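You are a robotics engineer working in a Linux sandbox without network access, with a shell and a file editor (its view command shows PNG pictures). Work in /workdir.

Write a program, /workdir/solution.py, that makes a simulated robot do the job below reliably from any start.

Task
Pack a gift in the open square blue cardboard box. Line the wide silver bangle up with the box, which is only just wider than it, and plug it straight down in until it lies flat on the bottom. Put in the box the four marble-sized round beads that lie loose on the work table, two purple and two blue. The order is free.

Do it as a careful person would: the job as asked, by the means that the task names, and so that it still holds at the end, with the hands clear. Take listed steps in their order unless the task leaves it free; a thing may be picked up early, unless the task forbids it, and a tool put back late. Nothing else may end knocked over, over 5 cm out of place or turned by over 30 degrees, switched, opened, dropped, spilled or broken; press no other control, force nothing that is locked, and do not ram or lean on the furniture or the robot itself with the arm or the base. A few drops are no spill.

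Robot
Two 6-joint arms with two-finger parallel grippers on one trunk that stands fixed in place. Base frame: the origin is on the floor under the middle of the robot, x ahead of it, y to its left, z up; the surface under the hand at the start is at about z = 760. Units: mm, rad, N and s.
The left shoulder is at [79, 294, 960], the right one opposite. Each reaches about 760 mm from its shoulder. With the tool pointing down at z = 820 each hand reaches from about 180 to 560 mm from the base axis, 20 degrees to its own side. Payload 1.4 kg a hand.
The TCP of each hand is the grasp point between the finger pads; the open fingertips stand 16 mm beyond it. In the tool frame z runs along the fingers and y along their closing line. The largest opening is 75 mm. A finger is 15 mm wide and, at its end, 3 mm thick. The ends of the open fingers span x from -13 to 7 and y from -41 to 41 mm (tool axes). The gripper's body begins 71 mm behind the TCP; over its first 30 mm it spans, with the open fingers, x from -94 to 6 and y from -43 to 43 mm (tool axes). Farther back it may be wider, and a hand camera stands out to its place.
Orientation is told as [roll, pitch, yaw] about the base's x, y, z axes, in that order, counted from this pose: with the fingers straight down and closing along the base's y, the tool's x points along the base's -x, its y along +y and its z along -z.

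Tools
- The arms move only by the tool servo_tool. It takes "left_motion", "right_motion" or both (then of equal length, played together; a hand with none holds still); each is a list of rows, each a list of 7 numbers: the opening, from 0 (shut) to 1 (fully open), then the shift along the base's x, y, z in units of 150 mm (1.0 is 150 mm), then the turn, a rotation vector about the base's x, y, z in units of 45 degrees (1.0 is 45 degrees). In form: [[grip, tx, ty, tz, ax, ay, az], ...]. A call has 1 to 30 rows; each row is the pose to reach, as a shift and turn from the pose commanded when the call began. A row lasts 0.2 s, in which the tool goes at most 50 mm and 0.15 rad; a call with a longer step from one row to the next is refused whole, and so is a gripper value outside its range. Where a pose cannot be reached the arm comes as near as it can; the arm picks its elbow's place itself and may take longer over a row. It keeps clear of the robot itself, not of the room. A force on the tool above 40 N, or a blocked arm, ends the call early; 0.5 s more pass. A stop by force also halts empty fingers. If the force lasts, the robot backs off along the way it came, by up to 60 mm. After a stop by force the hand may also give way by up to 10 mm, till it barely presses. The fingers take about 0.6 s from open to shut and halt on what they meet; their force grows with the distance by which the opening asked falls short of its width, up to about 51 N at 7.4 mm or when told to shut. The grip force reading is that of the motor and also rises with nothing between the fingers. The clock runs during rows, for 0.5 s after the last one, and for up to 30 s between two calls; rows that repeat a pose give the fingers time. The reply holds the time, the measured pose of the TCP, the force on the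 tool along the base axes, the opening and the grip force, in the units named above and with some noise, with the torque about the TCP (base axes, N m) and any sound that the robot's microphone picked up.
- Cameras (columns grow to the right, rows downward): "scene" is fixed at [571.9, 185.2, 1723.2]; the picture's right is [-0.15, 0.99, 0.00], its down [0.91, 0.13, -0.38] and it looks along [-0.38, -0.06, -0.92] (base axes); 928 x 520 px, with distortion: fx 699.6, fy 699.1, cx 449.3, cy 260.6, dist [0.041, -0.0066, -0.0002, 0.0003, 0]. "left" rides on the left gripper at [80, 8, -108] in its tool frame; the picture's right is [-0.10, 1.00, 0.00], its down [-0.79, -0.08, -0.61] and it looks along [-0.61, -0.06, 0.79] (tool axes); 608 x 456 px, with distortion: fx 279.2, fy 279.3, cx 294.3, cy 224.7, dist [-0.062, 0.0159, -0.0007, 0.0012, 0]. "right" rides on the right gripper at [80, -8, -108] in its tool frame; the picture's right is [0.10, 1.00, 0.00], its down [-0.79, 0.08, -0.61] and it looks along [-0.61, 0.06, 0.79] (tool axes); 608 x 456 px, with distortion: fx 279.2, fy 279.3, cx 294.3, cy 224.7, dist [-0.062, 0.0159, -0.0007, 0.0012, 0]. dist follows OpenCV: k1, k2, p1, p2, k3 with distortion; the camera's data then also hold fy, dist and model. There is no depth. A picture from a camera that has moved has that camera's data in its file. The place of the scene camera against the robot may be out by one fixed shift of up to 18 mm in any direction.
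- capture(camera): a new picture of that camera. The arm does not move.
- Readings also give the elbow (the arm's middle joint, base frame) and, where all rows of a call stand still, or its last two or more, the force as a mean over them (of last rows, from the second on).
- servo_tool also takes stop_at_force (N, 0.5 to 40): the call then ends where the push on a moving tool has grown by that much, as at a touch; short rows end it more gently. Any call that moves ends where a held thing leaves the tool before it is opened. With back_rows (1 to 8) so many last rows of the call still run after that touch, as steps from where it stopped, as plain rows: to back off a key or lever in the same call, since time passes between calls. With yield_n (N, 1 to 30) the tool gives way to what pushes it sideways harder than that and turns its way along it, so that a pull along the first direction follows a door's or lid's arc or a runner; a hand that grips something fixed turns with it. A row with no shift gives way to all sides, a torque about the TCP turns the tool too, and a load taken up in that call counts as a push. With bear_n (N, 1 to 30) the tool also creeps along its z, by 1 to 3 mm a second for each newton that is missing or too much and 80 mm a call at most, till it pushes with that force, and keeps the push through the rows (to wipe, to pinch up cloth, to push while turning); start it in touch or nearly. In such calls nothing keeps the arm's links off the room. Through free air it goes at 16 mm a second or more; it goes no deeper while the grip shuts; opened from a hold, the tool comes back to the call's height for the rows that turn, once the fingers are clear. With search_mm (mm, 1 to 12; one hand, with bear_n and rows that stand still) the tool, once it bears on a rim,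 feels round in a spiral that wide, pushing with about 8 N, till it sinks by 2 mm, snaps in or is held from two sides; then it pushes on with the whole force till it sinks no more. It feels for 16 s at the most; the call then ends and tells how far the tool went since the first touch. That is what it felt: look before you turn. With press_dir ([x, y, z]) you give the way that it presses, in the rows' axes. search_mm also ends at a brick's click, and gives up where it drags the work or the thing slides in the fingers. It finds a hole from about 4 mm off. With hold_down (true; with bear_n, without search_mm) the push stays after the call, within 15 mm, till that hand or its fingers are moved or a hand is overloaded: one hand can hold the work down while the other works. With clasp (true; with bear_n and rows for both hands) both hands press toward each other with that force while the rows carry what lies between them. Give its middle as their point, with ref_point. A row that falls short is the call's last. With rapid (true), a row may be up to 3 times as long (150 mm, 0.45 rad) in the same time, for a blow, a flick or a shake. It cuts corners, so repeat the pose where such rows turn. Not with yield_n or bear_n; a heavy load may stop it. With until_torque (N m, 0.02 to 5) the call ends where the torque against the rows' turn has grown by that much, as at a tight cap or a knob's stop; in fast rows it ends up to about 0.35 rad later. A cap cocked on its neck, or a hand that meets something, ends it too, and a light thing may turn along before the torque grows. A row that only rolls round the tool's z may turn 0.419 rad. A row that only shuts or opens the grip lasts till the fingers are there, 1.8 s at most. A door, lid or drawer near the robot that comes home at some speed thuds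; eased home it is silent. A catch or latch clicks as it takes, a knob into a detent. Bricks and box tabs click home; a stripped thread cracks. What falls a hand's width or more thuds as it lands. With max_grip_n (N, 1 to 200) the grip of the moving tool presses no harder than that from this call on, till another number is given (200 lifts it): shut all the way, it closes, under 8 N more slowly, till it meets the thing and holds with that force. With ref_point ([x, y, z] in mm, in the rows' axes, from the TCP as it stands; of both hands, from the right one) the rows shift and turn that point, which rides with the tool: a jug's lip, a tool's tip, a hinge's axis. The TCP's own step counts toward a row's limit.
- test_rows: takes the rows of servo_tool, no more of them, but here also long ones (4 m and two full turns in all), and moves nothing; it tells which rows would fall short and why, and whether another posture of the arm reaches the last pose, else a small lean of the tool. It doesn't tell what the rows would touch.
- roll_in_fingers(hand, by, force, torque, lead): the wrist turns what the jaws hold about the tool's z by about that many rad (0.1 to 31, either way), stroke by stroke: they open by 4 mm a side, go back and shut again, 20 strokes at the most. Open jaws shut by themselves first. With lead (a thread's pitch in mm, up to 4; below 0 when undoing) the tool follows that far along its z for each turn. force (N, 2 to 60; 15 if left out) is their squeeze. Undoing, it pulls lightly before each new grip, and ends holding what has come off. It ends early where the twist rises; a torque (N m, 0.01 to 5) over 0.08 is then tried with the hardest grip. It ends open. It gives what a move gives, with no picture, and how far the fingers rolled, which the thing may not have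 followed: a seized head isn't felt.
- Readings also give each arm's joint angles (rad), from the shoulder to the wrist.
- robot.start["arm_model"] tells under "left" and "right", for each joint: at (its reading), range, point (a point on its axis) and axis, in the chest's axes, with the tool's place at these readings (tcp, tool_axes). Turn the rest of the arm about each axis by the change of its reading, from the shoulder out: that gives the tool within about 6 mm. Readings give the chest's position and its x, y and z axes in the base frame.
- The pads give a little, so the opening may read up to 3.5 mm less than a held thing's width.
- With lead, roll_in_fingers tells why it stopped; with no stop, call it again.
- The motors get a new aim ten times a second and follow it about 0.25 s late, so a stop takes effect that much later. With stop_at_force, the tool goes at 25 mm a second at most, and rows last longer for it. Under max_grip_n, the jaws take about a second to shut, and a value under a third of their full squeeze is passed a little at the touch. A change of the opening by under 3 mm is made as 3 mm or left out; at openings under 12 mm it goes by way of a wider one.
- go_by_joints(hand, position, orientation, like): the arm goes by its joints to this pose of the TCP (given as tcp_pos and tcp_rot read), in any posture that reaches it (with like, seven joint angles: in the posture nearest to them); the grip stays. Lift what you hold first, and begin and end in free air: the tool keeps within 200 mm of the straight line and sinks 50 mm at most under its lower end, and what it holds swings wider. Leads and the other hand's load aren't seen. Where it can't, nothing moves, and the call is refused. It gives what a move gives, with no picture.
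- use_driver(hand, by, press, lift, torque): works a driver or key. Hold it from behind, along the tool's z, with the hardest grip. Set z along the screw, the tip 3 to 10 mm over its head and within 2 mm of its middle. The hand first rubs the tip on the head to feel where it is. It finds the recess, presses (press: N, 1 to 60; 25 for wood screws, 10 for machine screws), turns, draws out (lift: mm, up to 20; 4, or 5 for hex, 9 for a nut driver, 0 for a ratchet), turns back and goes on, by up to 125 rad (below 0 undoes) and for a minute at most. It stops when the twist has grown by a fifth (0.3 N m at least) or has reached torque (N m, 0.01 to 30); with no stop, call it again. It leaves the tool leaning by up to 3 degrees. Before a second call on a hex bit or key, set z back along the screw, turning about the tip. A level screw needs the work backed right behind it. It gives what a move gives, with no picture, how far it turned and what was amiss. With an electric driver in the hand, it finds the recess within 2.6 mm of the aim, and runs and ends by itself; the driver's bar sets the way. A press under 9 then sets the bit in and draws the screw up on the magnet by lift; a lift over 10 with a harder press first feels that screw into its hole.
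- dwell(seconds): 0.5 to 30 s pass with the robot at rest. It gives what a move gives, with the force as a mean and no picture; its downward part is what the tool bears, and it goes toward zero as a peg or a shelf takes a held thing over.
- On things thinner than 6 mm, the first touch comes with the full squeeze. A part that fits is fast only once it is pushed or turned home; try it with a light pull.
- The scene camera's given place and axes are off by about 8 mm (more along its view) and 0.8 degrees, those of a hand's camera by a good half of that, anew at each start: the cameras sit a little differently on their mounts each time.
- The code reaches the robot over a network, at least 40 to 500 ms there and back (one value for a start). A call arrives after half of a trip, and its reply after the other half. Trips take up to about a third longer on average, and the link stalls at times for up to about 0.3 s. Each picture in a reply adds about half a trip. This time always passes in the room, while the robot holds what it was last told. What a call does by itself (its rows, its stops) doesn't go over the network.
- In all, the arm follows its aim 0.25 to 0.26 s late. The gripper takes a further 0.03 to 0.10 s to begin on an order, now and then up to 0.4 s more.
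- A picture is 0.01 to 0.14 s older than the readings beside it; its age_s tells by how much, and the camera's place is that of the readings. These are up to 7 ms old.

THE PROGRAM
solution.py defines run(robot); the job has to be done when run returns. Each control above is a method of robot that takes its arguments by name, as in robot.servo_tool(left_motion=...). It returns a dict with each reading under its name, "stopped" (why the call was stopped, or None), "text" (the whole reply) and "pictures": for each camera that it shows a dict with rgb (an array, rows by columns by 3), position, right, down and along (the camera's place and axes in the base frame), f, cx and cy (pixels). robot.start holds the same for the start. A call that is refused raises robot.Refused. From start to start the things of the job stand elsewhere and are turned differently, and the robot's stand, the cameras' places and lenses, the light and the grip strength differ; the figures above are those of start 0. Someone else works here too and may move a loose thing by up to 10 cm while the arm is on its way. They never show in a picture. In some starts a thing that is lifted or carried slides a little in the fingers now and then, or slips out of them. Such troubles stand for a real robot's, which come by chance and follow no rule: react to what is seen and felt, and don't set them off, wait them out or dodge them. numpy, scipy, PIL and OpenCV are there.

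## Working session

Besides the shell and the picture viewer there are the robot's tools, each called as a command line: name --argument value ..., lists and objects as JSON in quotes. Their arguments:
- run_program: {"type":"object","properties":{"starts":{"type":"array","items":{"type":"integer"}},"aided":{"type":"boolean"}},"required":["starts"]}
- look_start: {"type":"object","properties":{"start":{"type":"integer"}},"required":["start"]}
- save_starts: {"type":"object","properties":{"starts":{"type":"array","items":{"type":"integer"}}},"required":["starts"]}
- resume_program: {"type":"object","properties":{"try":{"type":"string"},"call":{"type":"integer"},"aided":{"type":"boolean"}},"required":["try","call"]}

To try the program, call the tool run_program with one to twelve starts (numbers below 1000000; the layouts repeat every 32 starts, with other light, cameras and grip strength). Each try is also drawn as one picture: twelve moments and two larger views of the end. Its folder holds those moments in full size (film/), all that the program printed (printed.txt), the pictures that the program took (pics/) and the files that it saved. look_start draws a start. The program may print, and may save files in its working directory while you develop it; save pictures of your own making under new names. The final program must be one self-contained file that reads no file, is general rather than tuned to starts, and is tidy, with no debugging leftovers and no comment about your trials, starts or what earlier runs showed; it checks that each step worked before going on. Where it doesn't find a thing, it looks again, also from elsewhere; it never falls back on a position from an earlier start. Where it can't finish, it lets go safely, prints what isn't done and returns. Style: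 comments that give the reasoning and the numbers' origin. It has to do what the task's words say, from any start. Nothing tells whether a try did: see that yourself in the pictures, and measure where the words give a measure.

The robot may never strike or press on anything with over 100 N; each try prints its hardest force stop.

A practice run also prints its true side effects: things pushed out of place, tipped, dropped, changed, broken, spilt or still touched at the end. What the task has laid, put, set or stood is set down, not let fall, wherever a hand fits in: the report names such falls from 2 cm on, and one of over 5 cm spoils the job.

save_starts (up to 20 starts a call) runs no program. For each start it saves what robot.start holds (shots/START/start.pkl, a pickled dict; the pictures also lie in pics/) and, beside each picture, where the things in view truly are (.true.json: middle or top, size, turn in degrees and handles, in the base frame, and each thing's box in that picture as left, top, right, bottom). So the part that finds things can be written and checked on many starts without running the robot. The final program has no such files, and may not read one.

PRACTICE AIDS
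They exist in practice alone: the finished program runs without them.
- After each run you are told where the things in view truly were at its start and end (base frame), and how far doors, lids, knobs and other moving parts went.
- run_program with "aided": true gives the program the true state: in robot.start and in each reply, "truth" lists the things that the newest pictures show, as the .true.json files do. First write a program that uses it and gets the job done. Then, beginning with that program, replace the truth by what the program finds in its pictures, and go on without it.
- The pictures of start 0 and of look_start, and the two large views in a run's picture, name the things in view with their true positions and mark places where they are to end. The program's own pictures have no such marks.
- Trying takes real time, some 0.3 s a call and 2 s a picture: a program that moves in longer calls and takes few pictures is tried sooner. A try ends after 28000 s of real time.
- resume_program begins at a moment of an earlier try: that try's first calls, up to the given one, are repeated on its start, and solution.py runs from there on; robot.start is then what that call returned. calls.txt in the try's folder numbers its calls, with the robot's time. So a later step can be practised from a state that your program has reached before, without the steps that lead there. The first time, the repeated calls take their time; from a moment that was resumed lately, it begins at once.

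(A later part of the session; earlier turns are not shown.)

```bash
cd /workdir; ls; ls dev runs; cat dev/p1_head.py; cat dev/p2_vision.py
```

```text
dev
pics
runs
shots
solution.py
start0
dev:
a1.py
a2.py
base.py
e1.py
e2.py
e3.py
kin0.py
lg.py
m0.png
m1.png
m2.png
m3.png
p1_head.py
p2_vision.py
summ.py
t1.py
t2.py
t3.py
t4.py
t5.py
v.png
v2.png
v3.png
vis0.py

runs:
002_start0
003_start4
004_start1
"""Pack the gift box: plug the bangle in, then set the four beads down inside it.

The arms' readings are off by millimetres and degrees, so they only bring a hand near a thing.
The last stretch is steered by that hand's own camera, which sees the thing and the fingertips
together.  Units are mm, rad and N; "base" and "tool" are the frames of the robot's description.
"""
from collections import namedtuple

import cv2
import numpy as np
from scipy.ndimage import gaussian_filter1d, map_coordinates
from scipy.optimize import least_squares
from scipy.spatial.transform import Rotation

# The things' sizes.
TABLE_Z = 760.0
BOX_HALF, BOX_HEIGHT, BOX_FLOOR = 40.0, 26.0, 2.0
BANGLE_OUTER, BANGLE_INNER, BANGLE_HEIGHT = 35.5, 32.5, 18.0
BANGLE_RIM = 33.6            # radius of the glinting line along its top
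BEAD_RADIUS = 8.0
BEAD_COUNT = 4

# The gripper, in tool axes.  A finger is a right triangle: its edge on the camera's side runs
# straight along z, and the corner at the end of that edge is what the camera sees as the tip.
OPENING = 75.0
TIP_X, TIP_Z, TIP_THICKNESS = 7.0, 16.0, 3.0
TOOL_DOWN = np.diag([-1.0, 1.0, -1.0])

# Where loose things are looked for: all that the arms reach over the table.
WORK_X, WORK_Y = (200.0, 680.0), (-600.0, 600.0)

UP = np.array([0.0, 0.0, 1.0])
DEG = np.pi / 180


def turn(vector):
    """Rotation matrix of a rotation vector."""
    return cv2.Rodrigues(np.asarray(vector, float))[0]


def turn_vector(matrix):
    return Rotation.from_matrix(matrix).as_rotvec()


def nearest_rotation(matrix):
    """Axes are reported with few decimals; this makes them orthonormal again."""
    u, _, v = np.linalg.svd(np.asarray(matrix, float))
    return u @ v


def unit(vector):
    return vector / np.linalg.norm(vector, axis=-1, keepdims=True)


def gap(a, b):
    """Distance between two points as seen from above."""
    return float(np.hypot(a[0] - b[0], a[1] - b[1]))


def wrap(angle):
    return (angle + np.pi) % (2 * np.pi) - np.pi


def in_work_area(point):
    return WORK_X[0] < point[0] < WORK_X[1] and WORK_Y[0] < point[1] < WORK_Y[1]


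# ---------------------------------------------------------------------------------- pictures

def camera_axes(picture):
    return nearest_rotation(np.array([picture["right"], picture["down"], picture["along"]]).T)


GAMMA = 2.2


def chroma(rgb):
    """(log blue/red, log green/red): colour without brightness, so shadows drop out.
    The 4 grey levels that are added calm the grain in dark places."""
    log = np.log(rgb + 4.0)
    return np.stack([log[..., 2] - log[..., 0], log[..., 1] - log[..., 0]], -1)


class View:
    """A picture with its lens, the camera's pose in the base frame and the table's height."""

    def __init__(self, picture, place=None, axes=None, table=TABLE_Z):
        self.image = np.asarray(picture["rgb"], np.float32)
        self.light = (self.image / 255) ** GAMMA          # a lens mixes light, not grey levels
        self.covered = np.zeros(self.image.shape[:2], np.uint8)
        self.place = np.array(picture["position"] if place is None else place, float)
        self.axes = camera_axes(picture) if axes is None else axes
        self.table = table
        self.focal = np.array([picture["f"], picture.get("fy", picture["f"])], float)
        self.centre = np.array([picture["cx"], picture["cy"]], float)
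        self.dist = np.array(picture.get("dist", np.zeros(5)), float)
        self.size = np.array(self.image.shape[1::-1])
        self.table_tint = self._table_tint()
        self.tint = chroma(cv2.GaussianBlur(self.image, (0, 0), 0.8)) - self.table_tint

    def _table_tint(self):
        """The table fills most of the work area, so its colour serves as the white balance.
        The darker half of the samples is left out: that is where the gripper is."""
        grid = np.mgrid[300:620:8, -450:450:8].reshape(2, -1).T
        pixels = self.pixel(np.c_[grid, np.full(len(grid), self.table)])
        pixels = pixels[self.shows(pixels)]
        colours = self.sample(pixels) if len(pixels) > 50 else self.image[::8, ::8].reshape(-1, 3)
        light = colours.sum(1)
        return np.median(chroma(colours[light >= np.median(light)]), 0)

    def lens(self, points):
        """Pixels of points given in the camera's axes (OpenCV's distortion model)."""
        depth = np.maximum(points[..., 2], 1e-3)
        x, y = np.clip(points[..., 0] / depth, -2, 2), np.clip(points[..., 1] / depth, -2, 2)
        k1, k2, p1, p2, k3 = self.dist
        r2 = x * x + y * y
        radial = 1 + r2 * (k1 + r2 * (k2 + r2 * k3))
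        return np.stack([x * radial + 2 * p1 * x * y + p2 * (r2 + 2 * x * x),
                         y * radial + p1 * (r2 + 2 * y * y) + 2 * p2 * x * y], -1) * self.focal + self.centre

    def pixel(self, points):
        return self.lens((np.asarray(points, float) - self.place) @ self.axes)

    def rays(self, pixels):
        """Unit directions in the base frame."""
        matrix = np.array([[self.focal[0], 0, self.centre[0]], [0, self.focal[1], self.centre[1]], [0, 0, 1]])
        flat = cv2.undistortPointsIter(np.asarray(pixels, float).reshape(-1, 1, 2), matrix, self.dist,
                                       None, None, (cv2.TERM_CRITERIA_COUNT, 20, 0))[:, 0]
        return unit(np.c_[flat, np.ones(len(flat))]) @ self.axes.T

    def on_level(self, pixel, height):
        """Where a pixel's ray meets the level `height` over the table; None if it never does."""
        ray = self.rays(pixel)[0]
        if ray[2] > -0.1:
            return None
        return self.place + ray * (self.table + height - self.place[2]) / ray[2]

    def shows(self, pixels, margin=3):
        """Which pixels are in the picture and not covered by the hand or by what it holds."""
        column, row = np.moveaxis(np.clip(np.round(pixels), 0, self.size - 1).astype(int), -1, 0)
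        return np.all((pixels >= margin) & (pixels <= self.size - 1 - margin), -1) & (self.covered[row, column] == 0)

    def cover(self, points, margin):
        """Marks the convex hull of these points, and `margin` pixels round it, as covered."""
        hull = cv2.convexHull(np.round(self.pixel(points)).astype(np.int32))
        cv2.fillConvexPoly(self.covered, hull, 1)
        cv2.polylines(self.covered, [hull], True, 1, 2 * margin + 1)

    def sample(self, pixels, image=None):
        image = self.image if image is None else image
        where = [pixels[..., 1], pixels[..., 0]]
        if image.ndim == 2:
            return map_coordinates(image, where, order=1, mode="nearest")
        return np.stack([map_coordinates(image[..., c], where, order=1, mode="nearest")
                         for c in range(image.shape[2])], -1)

    def scale(self, point):
        """Pixels per mm at a point."""
        return self.focal[0] / max((point - self.place) @ self.axes[:, 2], 1.0)


# Colours against the table's: the box is bluer and greener; both kinds of bead are far bluer
# than green, which neither the box (about +0.3) nor the grey gripper (+0.15) is.
def is_teal(tint):
    return (tint[..., 0] > 0.42) & (tint[..., 1] > 0.26) & (tint[..., 0] - tint[..., 1] < 0.48)


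def is_bead_coloured(tint):
    return tint[..., 0] - tint[..., 1] > 0.52


def is_plain(tint):
    """Table, its shadows, or bare metal: on the way from the table's beige to grey."""
    return (np.abs(tint[..., 0] - 0.05) < 0.28) & (np.abs(tint[..., 1] - 0.42 * tint[..., 0]) < 0.08)


def is_not_blue(tint):
    return tint[..., 0] < 0.2


def blobs(mask, smallest):
    """(centre, area, pixels) of each connected patch of a mask."""
    count, labels, stats, centres = cv2.connectedComponentsWithStats(mask.astype(np.uint8))
    for i in range(1, count):
        x, y, width, height, area = stats[i]
        if area >= smallest:
            rows, columns = np.nonzero(labels[y:y + height, x:x + width] == i)
            yield centres[i], area, np.c_[columns + x, rows + y]


def robust(miss):
    """Residuals whose squares give Cauchy's loss, so that stray points hardly count."""
    return np.sign(miss) * np.sqrt(np.log1p(miss ** 2))


def box_edge(view, inside, outside):
    return is_teal(chroma(inside) - view.table_tint) & is_not_blue(chroma(outside) - view.table_tint)


def bead_edge(view, inside, outside):
    return is_bead_coloured(chroma(inside) - view.table_tint) & ~is_bead_coloured(chroma(outside) - view.table_tint)


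def finger_edge(view, inside, outside):
    return outside.mean(-1) > 1.3 * inside.mean(-1) + 5


def trace_outline(view, pixels, outward, reach, is_edge):
    """Looks up to `reach` pixels to both sides of a guessed outline for the true one.

    The outline is where the light is half way between that of its two sides; blur does not
    shift that point.  Returns the outline's pixels, and which of them are good."""
    step, side = 0.25, 8                                  # the sides are judged 2 px off
    offsets = np.arange(-reach - 3, reach + 3 + step / 2, step)
    light = gaussian_filter1d(view.sample(pixels[:, None] + outward[:, None] * offsets[:, None], view.light), 1, axis=1)
    colours = 255 * light ** (1 / GAMMA)
    fits = is_edge(view, colours[:, 4:-4 - 2 * side], colours[:, 4 + 2 * side:-4])
    jump = np.linalg.norm(colours[:, 8 + side:-side] - colours[:, side:-8 - side], axis=2) * fits
    found, good = pixels.copy(), np.zeros(len(pixels), bool)
    for i in np.nonzero(jump.max(1) > 0)[0]:
        j = int(np.argmax(jump[i])) + 4 + side
        inner = light[i, j - side - 2:j - side + 1].mean(0)
        outer = light[i, j + side + 2:j + side + 5].mean(0)
        share = (light[i, j - side:j + side + 1] - outer) @ (inner - outer) / np.sum((inner - outer) ** 2)
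        crossings = np.nonzero((share[:-1] >= 0.5) & (share[1:] < 0.5))[0]
        if len(crossings) == 1:
            k = crossings[0]
            found[i] += outward[i] * (offsets[j - side + k] + step * (share[k] - 0.5) / (share[k] - share[k + 1]))
            good[i] = True
    return found, good & view.shows(found)


# A finger's outline as its hand's camera sees it: down the outer edge, across the end, and up
# the far edge of the gripping face.  Tool axes; y counts from the gripping face outward.
FINGER_OUTLINE = np.array([[7, 18.5, -38], [7, 12.0, -24], [7, 7.0, -10], [7, 5.0, 3], [7, 3.0, 16],
                           [7, 0, 16], [-6, 0, 16], [-20, 0, -4], [-34, 0, -22]], float)


def finger_outline(width):
    """Points about 2 mm apart along both fingers' outlines, the way that the outline runs at
    each, and the side (+1 or -1) of the finger."""
    points, ways, sides = [], [], []
    for side in (-1, 1):
        corners = (FINGER_OUTLINE + [0, width / 2, 0]) * [1, side, 1]
        for a, b in zip(corners, corners[1:]):
            count = max(2, int(np.linalg.norm(b - a) / 2))
            points.append(a + np.outer((np.arange(count) + 1) / (count + 1), b - a))
            ways.append(np.tile(unit(b - a), (count, 1)))
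            sides += [side] * count
    return np.vstack(points), np.vstack(ways), np.array(sides)


def fit_mount(picture, width, place, axes):
    """Where a hand's camera really sits in its tool frame, from the outline of the fingers.
    `place` and `axes` are its nominal mount.  Returns the mount and the share of the outline
    that was seen."""
    view = View(picture)
    view.place, view.axes = place, axes
    points, ways, sides = finger_outline(width)
    pixels = view.pixel(points)
    along = unit(view.pixel(points + ways) - pixels)
    normals = along[:, ::-1] * [1, -1] * -sides[:, None]
    # First the shift, within 12 mm, that best lays the outline on dark-to-light edges.
    shifts = np.mgrid[-12:12.1:1, -12:12.1:1, -12:12.1:3].reshape(3, -1).T @ axes.T
    trial = view.pixel(points[::2] - shifts[:, None])
    grey = cv2.GaussianBlur(np.log(view.image.mean(2) + 8), (0, 0), 1.2)
    rise = view.sample(trial + 2 * normals[::2], grey) - view.sample(trial - 2 * normals[::2], grey)
    x = np.r_[shifts[np.argmax(np.tanh(rise / 0.4).sum(1))], 0, 0, 0]

    def outline(x):
        return view.lens((points - place - x[:3]) @ turn(x[3:]) @ axes)

    for reach in (4, 2, 1):
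        found, good = trace_outline(view, outline(x), normals, reach, finger_edge)

        def misfit(x):
            miss = np.sum((outline(x) - found) * normals, 1)[good]
            return np.r_[robust(miss / (0.25 * reach)) / 3, x[:3] / 4, x[3:] / (0.3 * DEG)]

        x = least_squares(misfit, x, x_scale=[1] * 3 + [0.005] * 3, method="lm").x
    close = good & (np.abs(np.sum((outline(x) - found) * normals, 1)) < 0.6)
    return place + x[:3], turn(x[3:]) @ axes, min(close[sides > 0].mean(), close[sides < 0].mean())


# A box: the middle of its underside, its axes, and how many pixels of its outline were seen.
Box = namedtuple("Box", "place axes seen")
BOX_CORNERS = np.array([[x * BOX_HALF, y * BOX_HALF, z] for z in (0, BOX_HEIGHT)
                        for x, y in ((-1, -1), (1, -1), (1, 1), (-1, 1))])


def box_outline(view, place, axes):
    """Points along the box's outline (in its own axes), their pixels and outward normals."""
    corners = view.pixel(BOX_CORNERS @ axes.T + place)
    hull = cv2.convexHull(corners.astype(np.float32), returnPoints=False)[:, 0]
    points, normals = [np.zeros((0, 3))], [np.zeros((0, 2))]
    for a, b in zip(hull, np.roll(hull, -1)):
        along = corners[b] - corners[a]
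        length = np.linalg.norm(along)
        if 8 < length < 1000:
            share = np.linspace(3 / length, 1 - 3 / length, int(length / 2))[:, None]
            normal = np.array([along[1], -along[0]]) / length
            points.append(BOX_CORNERS[a] * (1 - share) + BOX_CORNERS[b] * share)
            normals.append(np.tile(normal * np.sign(normal @ (corners[a] - corners.mean(0))), (len(share), 1)))
    points = np.vstack(points)
    return points, view.pixel(points @ axes.T + place), np.vstack(normals)


def fit_box(view, place, axes, tilt_spread, height_spread, search=8.0):
    """Fits the box's outline, starting up to `search` mm off.  The spreads tell how far it may
    seem to lean and to be off the table, which is how far the camera's pose may be wrong."""
    first = max(3.0, search * view.scale(place))
    for reach in (first, max(3.0, first / 2), 3.0, 1.5, 1.5):
        points, pixels, normals = box_outline(view, place, axes)
        found, good = trace_outline(view, pixels, normals, round(reach), box_edge)
        if good.sum() < 20:
            return None
        noise = max(0.25, reach / 6)

        def misfit(x):
            new_place, new_axes = place + x[3:], turn(x[:3]) @ axes
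            miss = np.sum((view.pixel(points[good] @ new_axes.T + new_place) - found[good]) * normals[good], 1)
            # Neighbouring points err alike, so about twelve of them count as one measurement.
            return np.r_[robust(miss / noise) / 3.5, new_axes[:2, 2] / tilt_spread,
                         (new_place[2] - view.table) / height_spread, x[3:] / 50]

        x = least_squares(misfit, np.zeros(6), x_scale=[0.01] * 3 + [1] * 3, method="lm").x
        place, axes = place + x[3:], turn(x[:3]) @ axes
    miss = np.sum((view.pixel(points @ axes.T + place) - found) * normals, 1)
    close = good & (np.abs(miss) < 0.7)
    # Edges that face all ways pin the box down; one or two alone would not.
    spread = np.linalg.eigvalsh(np.cov(normals[close].T))[0] if close.sum() > 10 else 0.0
    if close.sum() < max(0.3 * len(points), 0.7 * good.sum()) or spread < 0.04:
        return None
    return Box(place, axes, close.mean())


def find_box(view, tilt_spread, height_spread):
    """The box anywhere in the picture, or None."""
    mask = cv2.morphologyEx(is_teal(view.tint).astype(np.uint8), cv2.MORPH_OPEN, np.ones((3, 3)))
    mask = cv2.morphologyEx(mask, cv2.MORPH_CLOSE, np.ones((7, 7)))
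    for centre, area, pixels in sorted(blobs(mask, 200), key=lambda blob: -blob[1])[:3]:
        middle = view.on_level(centre, BOX_HEIGHT / 2)
        if middle is None or not in_work_area(middle) or area < 0.2 * (2 * BOX_HALF * view.scale(middle)) ** 2:
            continue
        place = middle - UP * BOX_HEIGHT / 2
        # Start from the turn whose outline reaches as far as the patch does in all directions.
        ways = np.array([np.cos(np.arange(24) * 15 * DEG), np.sin(np.arange(24) * 15 * DEG)])
        extent = (pixels @ ways).max(0)
        turns = [turn(UP * yaw) for yaw in np.arange(0, 90, 5) * DEG]
        turns.sort(key=lambda axes: np.abs((view.pixel(BOX_CORNERS @ axes.T + place) @ ways).max(0) - extent).sum())
        for axes in turns[:6:5]:
            box = fit_box(view, place, axes, tilt_spread, height_spread, 12.0)
            if box:
                return box
    return None


# A bead: its middle as the table's height gives it, and as its size in the picture gives it.
Bead = namedtuple("Bead", "place by_size seen")


def fit_bead(view, centre, distance):
    """Fits a ball's outline, which is a cone of rays.  Returns its axis, the distance that the
    cone's width gives, and the share of the outline that was seen."""
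    axis, sine = view.rays(centre)[0], BEAD_RADIUS / distance
    angles = np.arange(48) * np.pi / 24
    for reach in (max(2, round(0.4 * sine * view.focal[0])), 2, 1):
        across = unit(np.cross(axis, view.axes[:, 1]))
        cone = axis * np.sqrt(1 - sine ** 2) + sine * (np.outer(np.cos(angles), across)
                                                       + np.outer(np.sin(angles), np.cross(axis, across)))
        pixels = view.pixel(view.place + cone)
        found, good = trace_outline(view, pixels, unit(pixels - pixels.mean(0)), reach, bead_edge)
        if good.sum() < 14:
            return None
        rays, weight = view.rays(found), good.astype(float)
        for _ in range(6):
            # On the cone, ray . axis / cos(half angle) = 1: linear in the scaled axis.
            scaled = np.linalg.lstsq(rays * weight[:, None], weight, rcond=None)[0]
            axis, half = unit(scaled), np.arccos(np.clip(1 / np.linalg.norm(scaled), 0.9, 1))
            miss = (np.arccos(np.clip(rays @ axis, -1, 1)) - half) * view.focal[0]
            weight = good / np.sqrt(1 + (miss / 0.3) ** 4)
        sine = max(np.sin(half), 1e-3)
    return axis, BEAD_RADIUS / sine, np.mean(good & (np.abs(miss) < 0.6))


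def find_beads(view, height=BEAD_RADIUS, least_seen=0.6):
    """All blue or purple balls of the beads' size whose middles are `height` over the table."""
    mask = cv2.morphologyEx(is_bead_coloured(view.tint).astype(np.uint8), cv2.MORPH_CLOSE, np.ones((3, 3)))
    beads = []
    for centre, area, pixels in blobs(mask, 20):
        place = view.on_level(centre, height)
        if place is None or not in_work_area(place):
            continue
        radius = BEAD_RADIUS * view.scale(place)
        count = area / (np.pi * radius ** 2)
        if not 0.3 < count < 5:
            continue
        # Beads that touch make one patch: try its parts too.
        starts = [centre]
        for parts in range(2, min(BEAD_COUNT, int(count + 1.7)) + 1):
            starts += list(split(pixels, parts))
        for start in starts:
            fit = fit_bead(view, start, np.linalg.norm(place - view.place))
            if fit is None or fit[2] < least_seen or fit[0][2] > -0.1:
                continue
            axis, distance, seen = fit
            on_table = (view.table + height - view.place[2]) / axis[2]
            # The other beads on the bench are half this size.
            if 0.75 < distance / on_table < 1.3:
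                bead = Bead(view.place + axis * on_table, view.place + axis * distance, seen)
                if all(gap(bead.place, other.place) > BEAD_RADIUS for other in beads):
                    beads.append(bead)
    return beads


def split(pixels, parts):
    """Middles of `parts` compact pieces of a patch (k-means from far-apart seeds)."""
    seeds = [pixels[np.argmax(np.linalg.norm(pixels - pixels.mean(0), axis=1))]]
    while len(seeds) < parts:
        seeds.append(pixels[np.argmax(np.min([np.linalg.norm(pixels - s, axis=1) for s in seeds], 0))])
    seeds = np.array(seeds, float)
    for _ in range(6):
        owner = np.argmin(np.linalg.norm(pixels[:, None] - seeds, axis=2), 1)
        seeds = np.array([pixels[owner == k].mean(0) if (owner == k).any() else seeds[k] for k in range(parts)])
    return seeds


# The bangle: the middle of its top rim, its axis, and the share of the rim that was seen.
Ring = namedtuple("Ring", "place axis seen")


def circle(place, axis, radius, count=120):
    angles = np.arange(count) * 2 * np.pi / count
    first = unit(np.cross(axis, [0.0, 1.0, 0.0]))
    return place + radius * (np.outer(np.cos(angles), first) + np.outer(np.sin(angles), np.cross(axis, first)))


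def rim_candidates(view):
    """The bangle's sides mirror the table and hardly show, but its top mirrors the room as a
    thin light or dark line.  In a map of the level of that top, this looks for circles along
    which such a line runs.  Each line counts the same however strong it is, so that clutter
    with a few hard edges loses against a faint whole circle."""
    grid = np.stack(np.mgrid[WORK_X[0] - 40:WORK_X[1] + 40, WORK_Y[0] - 40:WORK_Y[1] + 40], -1)
    pixels = view.pixel(np.dstack([grid, np.full(grid.shape[:2], view.table + BANGLE_HEIGHT)]))
    grey = np.log(view.image.mean(2) + 12)
    level = cv2.remap(grey, pixels.astype(np.float32), None, cv2.INTER_LINEAR, borderMode=cv2.BORDER_REPLICATE)
    level = cv2.GaussianBlur(level, (0, 0), 1.3)
    xx, yy, xy = (cv2.Sobel(level, -1, dx, dy, ksize=3) / 4 for dx, dy in ((0, 2), (2, 0), (1, 1)))
    # The line's direction as a doubled angle, the same for light and dark lines.
    plain = cv2.erode(is_plain(view.tint).astype(np.uint8), np.ones((5, 5)))
    usable = view.shows(pixels) * cv2.remap(plain, pixels.astype(np.float32), None, cv2.INTER_NEAREST)
    gain = np.sign(xx + yy) * usable / (np.hypot(xx - yy, 2 * xy) + 0.008)
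    cosine, sine = ((xx - yy) * gain).astype(np.float32), (2 * xy * gain).astype(np.float32)
    kx, ky = np.mgrid[-42:43, -42:43]
    doubled = 2 * np.arctan2(ky, kx)
    score = np.zeros(level.shape, np.float32)
    for radius in BANGLE_RIM + np.array([-2.0, 0.0, 2.0]):    # the camera's height is uncertain
        band = np.exp(-0.5 * ((np.hypot(kx, ky) - radius) / 1.3) ** 2)
        band /= band.sum()
        score = np.maximum(score, cv2.filter2D(cosine, -1, band * np.cos(doubled), borderType=cv2.BORDER_CONSTANT)
                           + cv2.filter2D(sine, -1, band * np.sin(doubled), borderType=cv2.BORDER_CONSTANT))
    for _ in range(3):
        i, j = np.unravel_index(np.argmax(score), score.shape)
        yield np.r_[grid[i, j], view.table + BANGLE_HEIGHT], float(score[i, j])
        score[max(0, i - 25):i + 25, max(0, j - 25):j + 25] = 0


def fit_rim(view, place, axis, tilt_spread, place_spread, search=4.0):
    """Fits a circle to the line along the bangle's top, starting up to `search` mm off.  The
    spreads (place_spread: per base axis) tell how far the start is to be trusted."""
    grey = np.log(view.image.mean(2) + 12)
    start_place, start_axis = place, axis
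    scale = view.scale(place)
    width = max(1.0, 1.0 * scale)                         # half the line's width, in pixels
    for reach in (search * scale, 2.0 * scale, 1.5 * scale, 1.5 * scale):
        pixels = view.pixel(circle(place, axis, BANGLE_RIM))
        along = unit(np.roll(pixels, 1, 0) - np.roll(pixels, -1, 0))
        normals = along[:, ::-1] * [1, -1]
        offsets = np.arange(-reach - 4 * width, reach + 4 * width, 0.25)
        profile = view.sample(pixels[:, None] + normals[:, None] * offsets[:, None], grey)
        # How far a place stands out from both its sides: a line does, a mere edge does not.
        shift = int(round(2 * width / 0.25))
        smooth = gaussian_filter1d(profile, 1.0 * width, axis=1)
        rise, fall = smooth - np.roll(smooth, shift, 1), smooth - np.roll(smooth, -shift, 1)
        line = np.minimum(np.abs(rise), np.abs(fall)) * (rise * fall > 0)
        line = gaussian_filter1d(line ** 2, 2.5 * width, axis=1) * (np.abs(offsets) <= reach)
        good = (line.max(1) > 0.03 ** 2) & view.shows(pixels)
        found = pixels + normals * offsets[np.argmax(line, 1)][:, None]
        if good.sum() < 25:
            return None
        noise = max(0.5, reach / 5)

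        def miss_of(x):
            ring = (circle(place, axis, BANGLE_RIM) - place) @ turn([x[3], x[4], 0]).T + place + x[:3]
            return np.sum((view.pixel(ring) - found) * normals, 1)

        def misfit(x):
            return np.r_[robust(miss_of(x)[good] / noise) / 2.5, (place + x[:3] - start_place) / place_spread,
                         (turn([x[3], x[4], 0]) @ axis - start_axis) / tilt_spread]

        x = least_squares(misfit, np.zeros(5), x_scale=[1, 1, 1, 0.02, 0.02], method="lm").x
        seen = np.mean(good & (np.abs(miss_of(x)) < max(0.8, 0.6 * scale)))
        place, axis = place + x[:3], turn([x[3], x[4], 0]) @ axis
    return Ring(place, axis, seen)


def find_bangle(view, tilt_spread, height_spread):
    """The bangle where it lies flat in the work area, or None."""
    rings = [fit_rim(view, place, UP, tilt_spread, np.array([20, 20, height_spread]))
             for place, score in rim_candidates(view) if score > 0.15 and in_work_area(place)]
    return max((ring for ring in rings if ring and ring.seen > 0.5), key=lambda ring: ring.seen, default=None)
```

```bash
cd /workdir; cat solution.py; echo ------; cat dev/base.py; echo ------; cat dev/kin0.py; echo -----; cat dev/lg.py; echo ----; cat dev/t1.py; echo ----; cat dev/t4.py
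```

```text
import numpy as np, pickle, time
from scipy.spatial.transform import Rotation as Rot
DOWN=np.diag([-1.,1.,-1.])
def rpy2R(r): return Rot.from_euler('xyz',r).as_matrix()@DOWN
class Rec:
    def __init__(s,robot):
        s.r=robot; s.log=[('start',{},robot.start)]; s.last=robot.start
        s.cmd={h:(np.array(robot.start[h+'_tcp_pos'],float),rpy2R(robot.start[h+'_tcp_rot'])) for h in('left','right')}
        s.grip={'left':1.,'right':1.}
    def call(s,name,tag='',**k):
        t=time.time()
        rep=getattr(s.r,name)(**k)
        if name=='capture': rep={**s.last,**rep}
        s.log.append((tag or name,k,rep)); s.last=rep
        return rep
    def cap(s,c,tag=''): return s.call('capture',tag or 'cap',camera=c)
    def pose(s,h): return np.array(s.last[h+'_tcp_pos'],float),rpy2R(s.last[h+'_tcp_rot'])
    def rel(s,h,d,rv=(0,0,0),g=None,step=30.,hold=0,tag='',**k):
        if g is not None: s.grip[h]=g
        d=np.array(d,float); rv=np.array(rv,float)
        n=int(max(1,np.ceil(np.linalg.norm(d)/step),np.ceil(np.linalg.norm(rv)/0.12)))
        rows=[[s.grip[h],*(d*i/n/150),*(rv*i/n/(np.pi/4))] for i in range(1,n+1)]
        rows+=[rows[-1]]*hold
        rows=[[float(x) for x in r] for r in rows]
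        rep=s.call('servo_tool',tag,**{h+'_motion':rows},**k)
        p,R=s.cmd[h]; s.cmd[h]=(p+d,Rot.from_rotvec(rv).as_matrix()@R)
        q,Q=s.pose(h)
        print(f"{tag:10s} t={rep['t']:.1f} {h[0]} cmd",np.round(s.cmd[h][0],1),'err',np.round(q-s.cmd[h][0],1),'rot',np.round(np.degrees(Rot.from_matrix(Q@s.cmd[h][1].T).as_rotvec()),1),'F',rep[h+'_force'],'w',rep[h+'_width'],rep[h+'_grasp_force'],rep['stopped'] or '',list(rep.get('pictures',{})))
        return rep
    def to(s,h,p,rpy,**k):
        c,R=s.cmd[h]
        return s.rel(h,np.array(p)-c,Rot.from_matrix(rpy2R(rpy)@R.T).as_rotvec(),**k)
    def save(s):
        import cv2
        out=[]
        for tag,k,rep in s.log:
            rep=dict(rep); pics={}
            for c,p in rep.get('pictures',{}).items():
                p=dict(p); p['png']=cv2.imencode('.png',p.pop('rgb'))[1]; pics[c]=p
            rep['pictures']=pics; out.append((tag,k,rep))
        pickle.dump(out,open('log.pkl','wb'))
import numpy as np, cv2
from scipy.spatial.transform import Rotation as Rot
from scipy.optimize import least_squares
from scipy.ndimage import map_coordinates
def rv2R(v): return cv2.Rodrigues(np.asarray(v,float))[0]
def R2rv(R): return Rot.from_matrix(R).as_rotvec()
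def ortho(M):
    u,_,v=np.linalg.svd(M); return u@v
class View:
    def __init__(s,p):
        s.rgb=p['rgb']; s.img=p['rgb'].astype(np.float32)
        s.pos=np.array(p['position'],float); s.R=ortho(np.array([p['right'],p['down'],p['along']],float).T)
        s.f=np.array([p['f'],p.get('fy',p['f'])]); s.c=np.array([p['cx'],p['cy']]); s.k=np.array(p.get('dist',[0]*5),float)
        s.K=np.array([[s.f[0],0,s.c[0]],[0,s.f[1],s.c[1]],[0,0,1]])
    def pix(s,P):
        P=np.atleast_2d(P); x,y=P[:,0]/P[:,2],P[:,1]/P[:,2]; r=x*x+y*y; k1,k2,p1,p2,k3=s.k
        g=1+r*(k1+r*(k2+r*k3))
        return np.stack([x*g+2*p1*x*y+p2*(r+2*x*x),y*g+p1*(r+2*y*y)+2*p2*x*y],1)*s.f+s.c
    def ray(s,uv):
        q=cv2.undistortPointsIter(np.asarray(uv,float).reshape(-1,1,2),s.K,s.k,None,None,(3,30,1e-9))[:,0]
        return np.c_[q,np.ones(len(q))]
    def sample(s,uv,im=None):
        im=s.img if im is None else im
        uv=np.asarray(uv,np.float32); sh=uv.shape[:-1]
        if im.ndim==2: return map_coordinates(im,[uv[...,1],uv[...,0]],order=1,mode='nearest')
        return np.stack([map_coordinates(im[...,c],[uv[...,1],uv[...,0]],order=1,mode='nearest') for c in range(3)],-1)
CORN=np.array([[x,y,z] for z in (0,26) for x,y in ((-40,-40),(40,-40),(40,40),(-40,40))],float)
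def chroma(im):
    l=np.log(im+4); return l[...,2]-l[...,0], l[...,1]-l[...,0]
def box_edges(v,R,t,reach):
    C=CORN@R.T+t; n=C[:,:2]/C[:,2:]
    hull=cv2.convexHull(n.astype(np.float32),returnPoints=False)[:,0]
    P=[];N=[];mid=v.pix(C).mean(0)
    for a,b in zip(hull,np.roll(hull,-1)):
        pa,pb=v.pix(C[[a,b]]); L=np.linalg.norm(pb-pa)
        if L<8: continue
        w=np.linspace(3/L,1-3/L,max(2,int(L/2.5)))[:,None]
        Q=CORN[a]*(1-w)+CORN[b]*w; nn=np.array([pb[1]-pa[1],pa[0]-pb[0]])/L
        if nn@(pa-mid)<0: nn=-nn
        P.append(Q);N.append(np.tile(nn,(len(Q),1)))
    P=np.vstack(P);N=np.vstack(N); uv=v.pix(P@R.T+t)
    s=np.arange(-reach-3,reach+3.01,0.25)
    prof=v.sample(uv[:,None]+N[:,None]*s[None,:,None])
    u,w=chroma(prof); teal=(u>0.15)&(w>0.1)
    m=prof[...,2]-prof[...,0]
    out=[];keep=[]
    for i in range(len(P)):
        d=m[i,:-8]-m[i,8:]; d=d[8:-8]
        j=int(np.argmax(d))+12
        a,b=prof[i,j-10:j-6].mean(0),prof[i,j+7:j+11].mean(0)
        ua,wa=chroma(a); ub,wb=chroma(b)
        if ua<0.12 or wa<0.08 or ub>-0.1 or not(3<uv[i,0]<v.img.shape[1]-4 and 3<uv[i,1]<v.img.shape[0]-4): continue
        al=(prof[i,j-8:j+9]-b)@(a-b)/((a-b)@(a-b))
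        k=np.nonzero((al[:-1]>=.5)&(al[1:]<.5))[0]
        if len(k)!=1: continue
        k=k[0]; e=s[j-8+k]+0.25*(al[k]-.5)/(al[k]-al[k+1])
        out.append(uv[i]+N[i]*e); keep.append(i)
    return P[keep],N[keep],np.array(out)
def fit_box(v,R,t):
    for reach in (20,10,4,2,2):
        P,N,E=box_edges(v,R,t,reach)
        f=lambda x:((v.pix(P@(rv2R(x[:3])@R).T+t+x[3:])-E)*N).sum(1)
        r=least_squares(lambda x:np.r_[f(x),x[:3]*(30 if reach>5 else 0.1)],np.zeros(6),loss='soft_l1' if reach>5 else 'cauchy',f_scale=1. if reach>5 else .3,x_scale=[.01]*3+[1]*3)
        R=rv2R(r.x[:3])@R; t=t+r.x[3:]
    e=f(r.x) if 0 else r.fun[:-3]
    return R,t,len(P),np.median(np.abs(e))
import numpy as np
class Kin:
    def __init__(s,start,h):
        m=start['arm_model'][h]; J=[i for i,a in enumerate(m['axis']) if np.linalg.norm(a)>0.5]; s.J=J
        o=np.array(start['chest position']); A=ortho(np.array(start['chest axes']).T)
        s.at=np.array(m['at'])[J]; s.rng=np.array(m['range'])[J]
        s.pt=np.array(m['point'])[J]@A.T+o; ax=np.array(m['axis'])[J]@A.T; s.ax=ax/np.linalg.norm(ax,axis=1)[:,None]
        s.tcp=A@m['tcp']+o; s.R=A@ortho(np.array(m['tool_axes']).T)
    def fk(s,q,jac=False):
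        R=np.eye(3); t=np.zeros(3); ax=[];pt=[]
        for a,p,d in zip(s.ax,s.pt,q-s.at):
            ax.append(R@a); pt.append(R@p+t)
            Q=rv2R(a*d); t=t+R@(p-Q@p); R=R@Q
        p=R@s.tcp+t
        if not jac: return p,R@s.R
        ax=np.array(ax); return p,R@s.R,np.vstack([np.cross(ax,p-np.array(pt)).T,ax.T])
    def ik(s,p,R,q):
        q=q.copy(); W=np.array([1,1,1,200,200,200.])
        for i in range(60):
            pp,RR,J=s.fk(q,True); e=np.r_[p-pp,R2rv(R@RR.T)]*W; J=J*W[:,None]
            if np.abs(e).max()<0.01: break
            d=np.linalg.solve(J.T@J+np.eye(6)*25,J.T@e); d*=min(1,0.3/np.abs(d).max())
            q=np.clip(q+d,s.rng[:,0],s.rng[:,1])
        return q,np.abs(e).max()
def run(robot):
    s=Rec(robot)
    try:
        s.to('left',[380,90,860],[0,0,0],g=0.0)
        s.to('right',[380,-90,930],[0,0,0],g=1.0)
        s.to('right',[380,-70,900],[0,-0.6,1.57]); s.cap('right','side')
        s.rel('left',[0,0,0],g=1.0); s.cap('right','side')
        s.to('left',[380,90,860],[0,0,-1.57],g=1.0); s.cap('right','side')
        s.rel('left',[0,0,0],g=0.0); s.cap('right','side')
        s.to('left',[380,90,860],[0,0,1.57],g=0.3); s.cap('right','side')
        s.to('right',[300,-300,950],[0,0,0])
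        s.to('left',[380,90,850],[0,0,0],g=1.0)
        h='left'
        rep=s.call('go_by_joints',hand=h,position=[400,130,850],orientation=[0,-0.2,0]); print(rep['text'])
        s.cmd[h]=(np.array([400,130,850.]),rpy2R([0,-0.2,0]))
        K=Kin(robot.start,h); q,_=K.ik(*s.cmd[h],np.array(rep[h+'_joint angles'])[K.J])
        for j in range(6):
            for n,d in enumerate([15]*3+[-10]*9+[10]*6+[-15]):
                q[j]+=d/1000*(0.5 if j==0 else 1)
                p,R=K.fk(q); c,C=s.cmd[h]
                s.rel(h,p-c,R2rv(R@C.T),tag=f'j{j}')
                s.log[-1][2]['q']=q.copy()
                if n in(2,5,11,14,17): s.cap(h,f'j{j}')
    finally:
        s.save()
------
import numpy as np, pickle, time
from scipy.spatial.transform import Rotation as Rot
DOWN=np.diag([-1.,1.,-1.])
def rpy2R(r): return Rot.from_euler('xyz',r).as_matrix()@DOWN
class Rec:
    def __init__(s,robot):
        s.r=robot; s.log=[('start',{},robot.start)]; s.last=robot.start
        s.cmd={h:(np.array(robot.start[h+'_tcp_pos'],float),rpy2R(robot.start[h+'_tcp_rot'])) for h in('left','right')}
        s.grip={'left':1.,'right':1.}
    def call(s,name,tag='',**k):
        t=time.time()
        rep=getattr(s.r,name)(**k)
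        if name=='capture': rep={**s.last,**rep}
        s.log.append((tag or name,k,rep)); s.last=rep
        return rep
    def cap(s,c,tag=''): return s.call('capture',tag or 'cap',camera=c)
    def pose(s,h): return np.array(s.last[h+'_tcp_pos'],float),rpy2R(s.last[h+'_tcp_rot'])
    def rel(s,h,d,rv=(0,0,0),g=None,step=30.,hold=0,tag='',**k):
        if g is not None: s.grip[h]=g
        d=np.array(d,float); rv=np.array(rv,float)
        n=int(max(1,np.ceil(np.linalg.norm(d)/step),np.ceil(np.linalg.norm(rv)/0.12)))
        rows=[[s.grip[h],*(d*i/n/150),*(rv*i/n/(np.pi/4))] for i in range(1,n+1)]
        rows+=[rows[-1]]*hold
        rows=[[float(x) for x in r] for r in rows]
        rep=s.call('servo_tool',tag,**{h+'_motion':rows},**k)
        p,R=s.cmd[h]; s.cmd[h]=(p+d,Rot.from_rotvec(rv).as_matrix()@R)
        q,Q=s.pose(h)
        print(f"{tag:10s} t={rep['t']:.1f} {h[0]} cmd",np.round(s.cmd[h][0],1),'err',np.round(q-s.cmd[h][0],1),'rot',np.round(np.degrees(Rot.from_matrix(Q@s.cmd[h][1].T).as_rotvec()),1),'F',rep[h+'_force'],'w',rep[h+'_width'],rep[h+'_grasp_force'],rep['stopped'] or '',list(rep.get('pictures',{})))
        return rep
    def to(s,h,p,rpy,**k):
        c,R=s.cmd[h]
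        return s.rel(h,np.array(p)-c,Rot.from_matrix(rpy2R(rpy)@R.T).as_rotvec(),**k)
    def save(s):
        import cv2
        out=[]
        for tag,k,rep in s.log:
            rep=dict(rep); pics={}
            for c,p in rep.get('pictures',{}).items():
                p=dict(p); p['png']=cv2.imencode('.png',p.pop('rgb'))[1]; pics[c]=p
            rep['pictures']=pics; out.append((tag,k,rep))
        pickle.dump(out,open('log.pkl','wb'))
------
import numpy as np
from vis0 import rv2R,R2rv,ortho
class Kin:
    def __init__(s,start,h):
        m=start['arm_model'][h]; J=[i for i,a in enumerate(m['axis']) if np.linalg.norm(a)>0.5]; s.J=J
        o=np.array(start['chest position']); A=ortho(np.array(start['chest axes']).T)
        s.at=np.array(m['at'])[J]; s.rng=np.array(m['range'])[J]
        s.pt=np.array(m['point'])[J]@A.T+o; ax=np.array(m['axis'])[J]@A.T; s.ax=ax/np.linalg.norm(ax,axis=1)[:,None]
        s.tcp=A@m['tcp']+o; s.R=A@ortho(np.array(m['tool_axes']).T)
    def fk(s,q,jac=False):
        R=np.eye(3); t=np.zeros(3); ax=[];pt=[]
        for a,p,d in zip(s.ax,s.pt,q-s.at):
            ax.append(R@a); pt.append(R@p+t)
            Q=rv2R(a*d); t=t+R@(p-Q@p); R=R@Q
        p=R@s.tcp+t
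        if not jac: return p,R@s.R
        ax=np.array(ax); return p,R@s.R,np.vstack([np.cross(ax,p-np.array(pt)).T,ax.T])
    def ik(s,p,R,q):
        q=q.copy(); W=np.array([1,1,1,200,200,200.])
        for i in range(60):
            pp,RR,J=s.fk(q,True); e=np.r_[p-pp,R2rv(R@RR.T)]*W; J=J*W[:,None]
            if np.abs(e).max()<0.01: break
            d=np.linalg.solve(J.T@J+np.eye(6)*25,J.T@e); d*=min(1,0.3/np.abs(d).max())
            q=np.clip(q+d,s.rng[:,0],s.rng[:,1])
        return q,np.abs(e).max()
-----
import pickle,cv2,numpy as np,glob
def rundir(n): return sorted(glob.glob(f'/workdir/runs/{int(n):03d}_*'))[0]
def load(n):
    L=pickle.load(open(rundir(n)+'/log.pkl','rb'))
    for tag,k,rep in L:
        for c,p in rep['pictures'].items(): p['rgb']=cv2.imdecode(p['png'],1)
    return L
def sheet(ims,cols,path='/workdir/dev/v.png',labels=None):
    ims=[np.ascontiguousarray(i).copy() for i in ims]
    if labels:
        for i,l in zip(ims,labels): cv2.putText(i,str(l),(4,16),0,0.55,(0,255,255),1,cv2.LINE_AA)
    while len(ims)%cols: ims.append(np.zeros_like(ims[0]))
    cv2.imwrite(path,np.vstack([np.hstack(ims[i:i+cols]) for i in range(0,len(ims),cols)]))
----
import pickle,json,sys,time
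exec(open('p1_head.py').read()+open('p2_vision.py').read())
np.set_printoptions(precision=1,suppress=True,linewidth=220)
for i in map(int,sys.argv[1:]):
    s=pickle.load(open(f'../shots/{i}/start.pkl','rb'))
    for c in ['scene','left','right']:
        T=json.load(open(f'../shots/{i}/pics/000_{c}.true.json'))['things']
        g=lambda w:[np.array(t['centre']) for t in T if w in t['name'] and 'box' in t]
        t0=time.time()
        v=View(s['pictures'][c]); o=f'{i} {c[0]} '
        b=find_box(v,(1 if c=='scene' else 4)*DEG,10)
        o+='box '+(f"{b.place-g('gift')[0]+[0,0,13] if g('gift') else 'FALSE'} {b.seen:.2f}" if b else 'MISS' if g('gift') else '-')
        r=find_bangle(v,(1 if c=='scene' else 4)*DEG,10); cs=list(rim_candidates(v))
        o+=' | ring '+(f"{r.place-g('bangle')[0]-[0,0,9] if g('bangle') else 'FALSE'} {r.seen:.2f}" if r else 'MISS' if g('bangle') else '-')+' (%.2f %.2f)'%(cs[0][1],cs[1][1])
        B=find_beads(v); tb=g('large')
        o+=f' | beads {len(B)}/{len(tb)} '+' '.join('%.0f:%.2f:%.2f'%(min([gap(b.place,t) for t in tb]+[999]),np.linalg.norm(b.by_size-v.place)/np.linalg.norm(b.place-v.place),b.seen) for b in B)
        print(o,'%.1fs'%(time.time()-t0))
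----
import pickle,json
from lg import *
exec(open('p1_head.py').read()+open('p2_vision.py').read())
np.set_printoptions(precision=2,suppress=True,linewidth=220)
def nominal(st,h):
    R=Rotation.from_euler('xyz',st[h+'_tcp_rot']).as_matrix()@TOOL_DOWN; p=st['pictures'][h]
    return R.T@(np.array(p['position'])-st[h+'_tcp_pos']), R.T@camera_axes(p)
def draw(pic,w,p,A):
    v=View(pic); v.place,v.axes=p,A; P,_,_=finger_outline(w); uv=v.pixel(P)
    im=cv2.resize(np.clip((v.image[160:330,120:480,::-1]/255)**.6*255,0,255).astype(np.uint8),None,fx=2.5,fy=2.5,interpolation=cv2.INTER_CUBIC)
    for q in ((uv-[120,160]+.5)*2.5-.5): cv2.circle(im,tuple(np.round(q*16).astype(int)),16,(0,0,255),-1,cv2.LINE_AA,4)
    return im
if __name__=='__main__':
    L=load(3); ims=[]
    for i in (3,41):
        r=L[i][2]; p,A=nominal(L[0][2],'left'); q,B,s=fit_mount(r['pictures']['left'],r['left_width'],p,A); print(q-p,turn_vector(B@A.T)/DEG,s)
        ims.append(draw(r['pictures']['left'],r['left_width'],q,B))
    sheet(ims,2)
```

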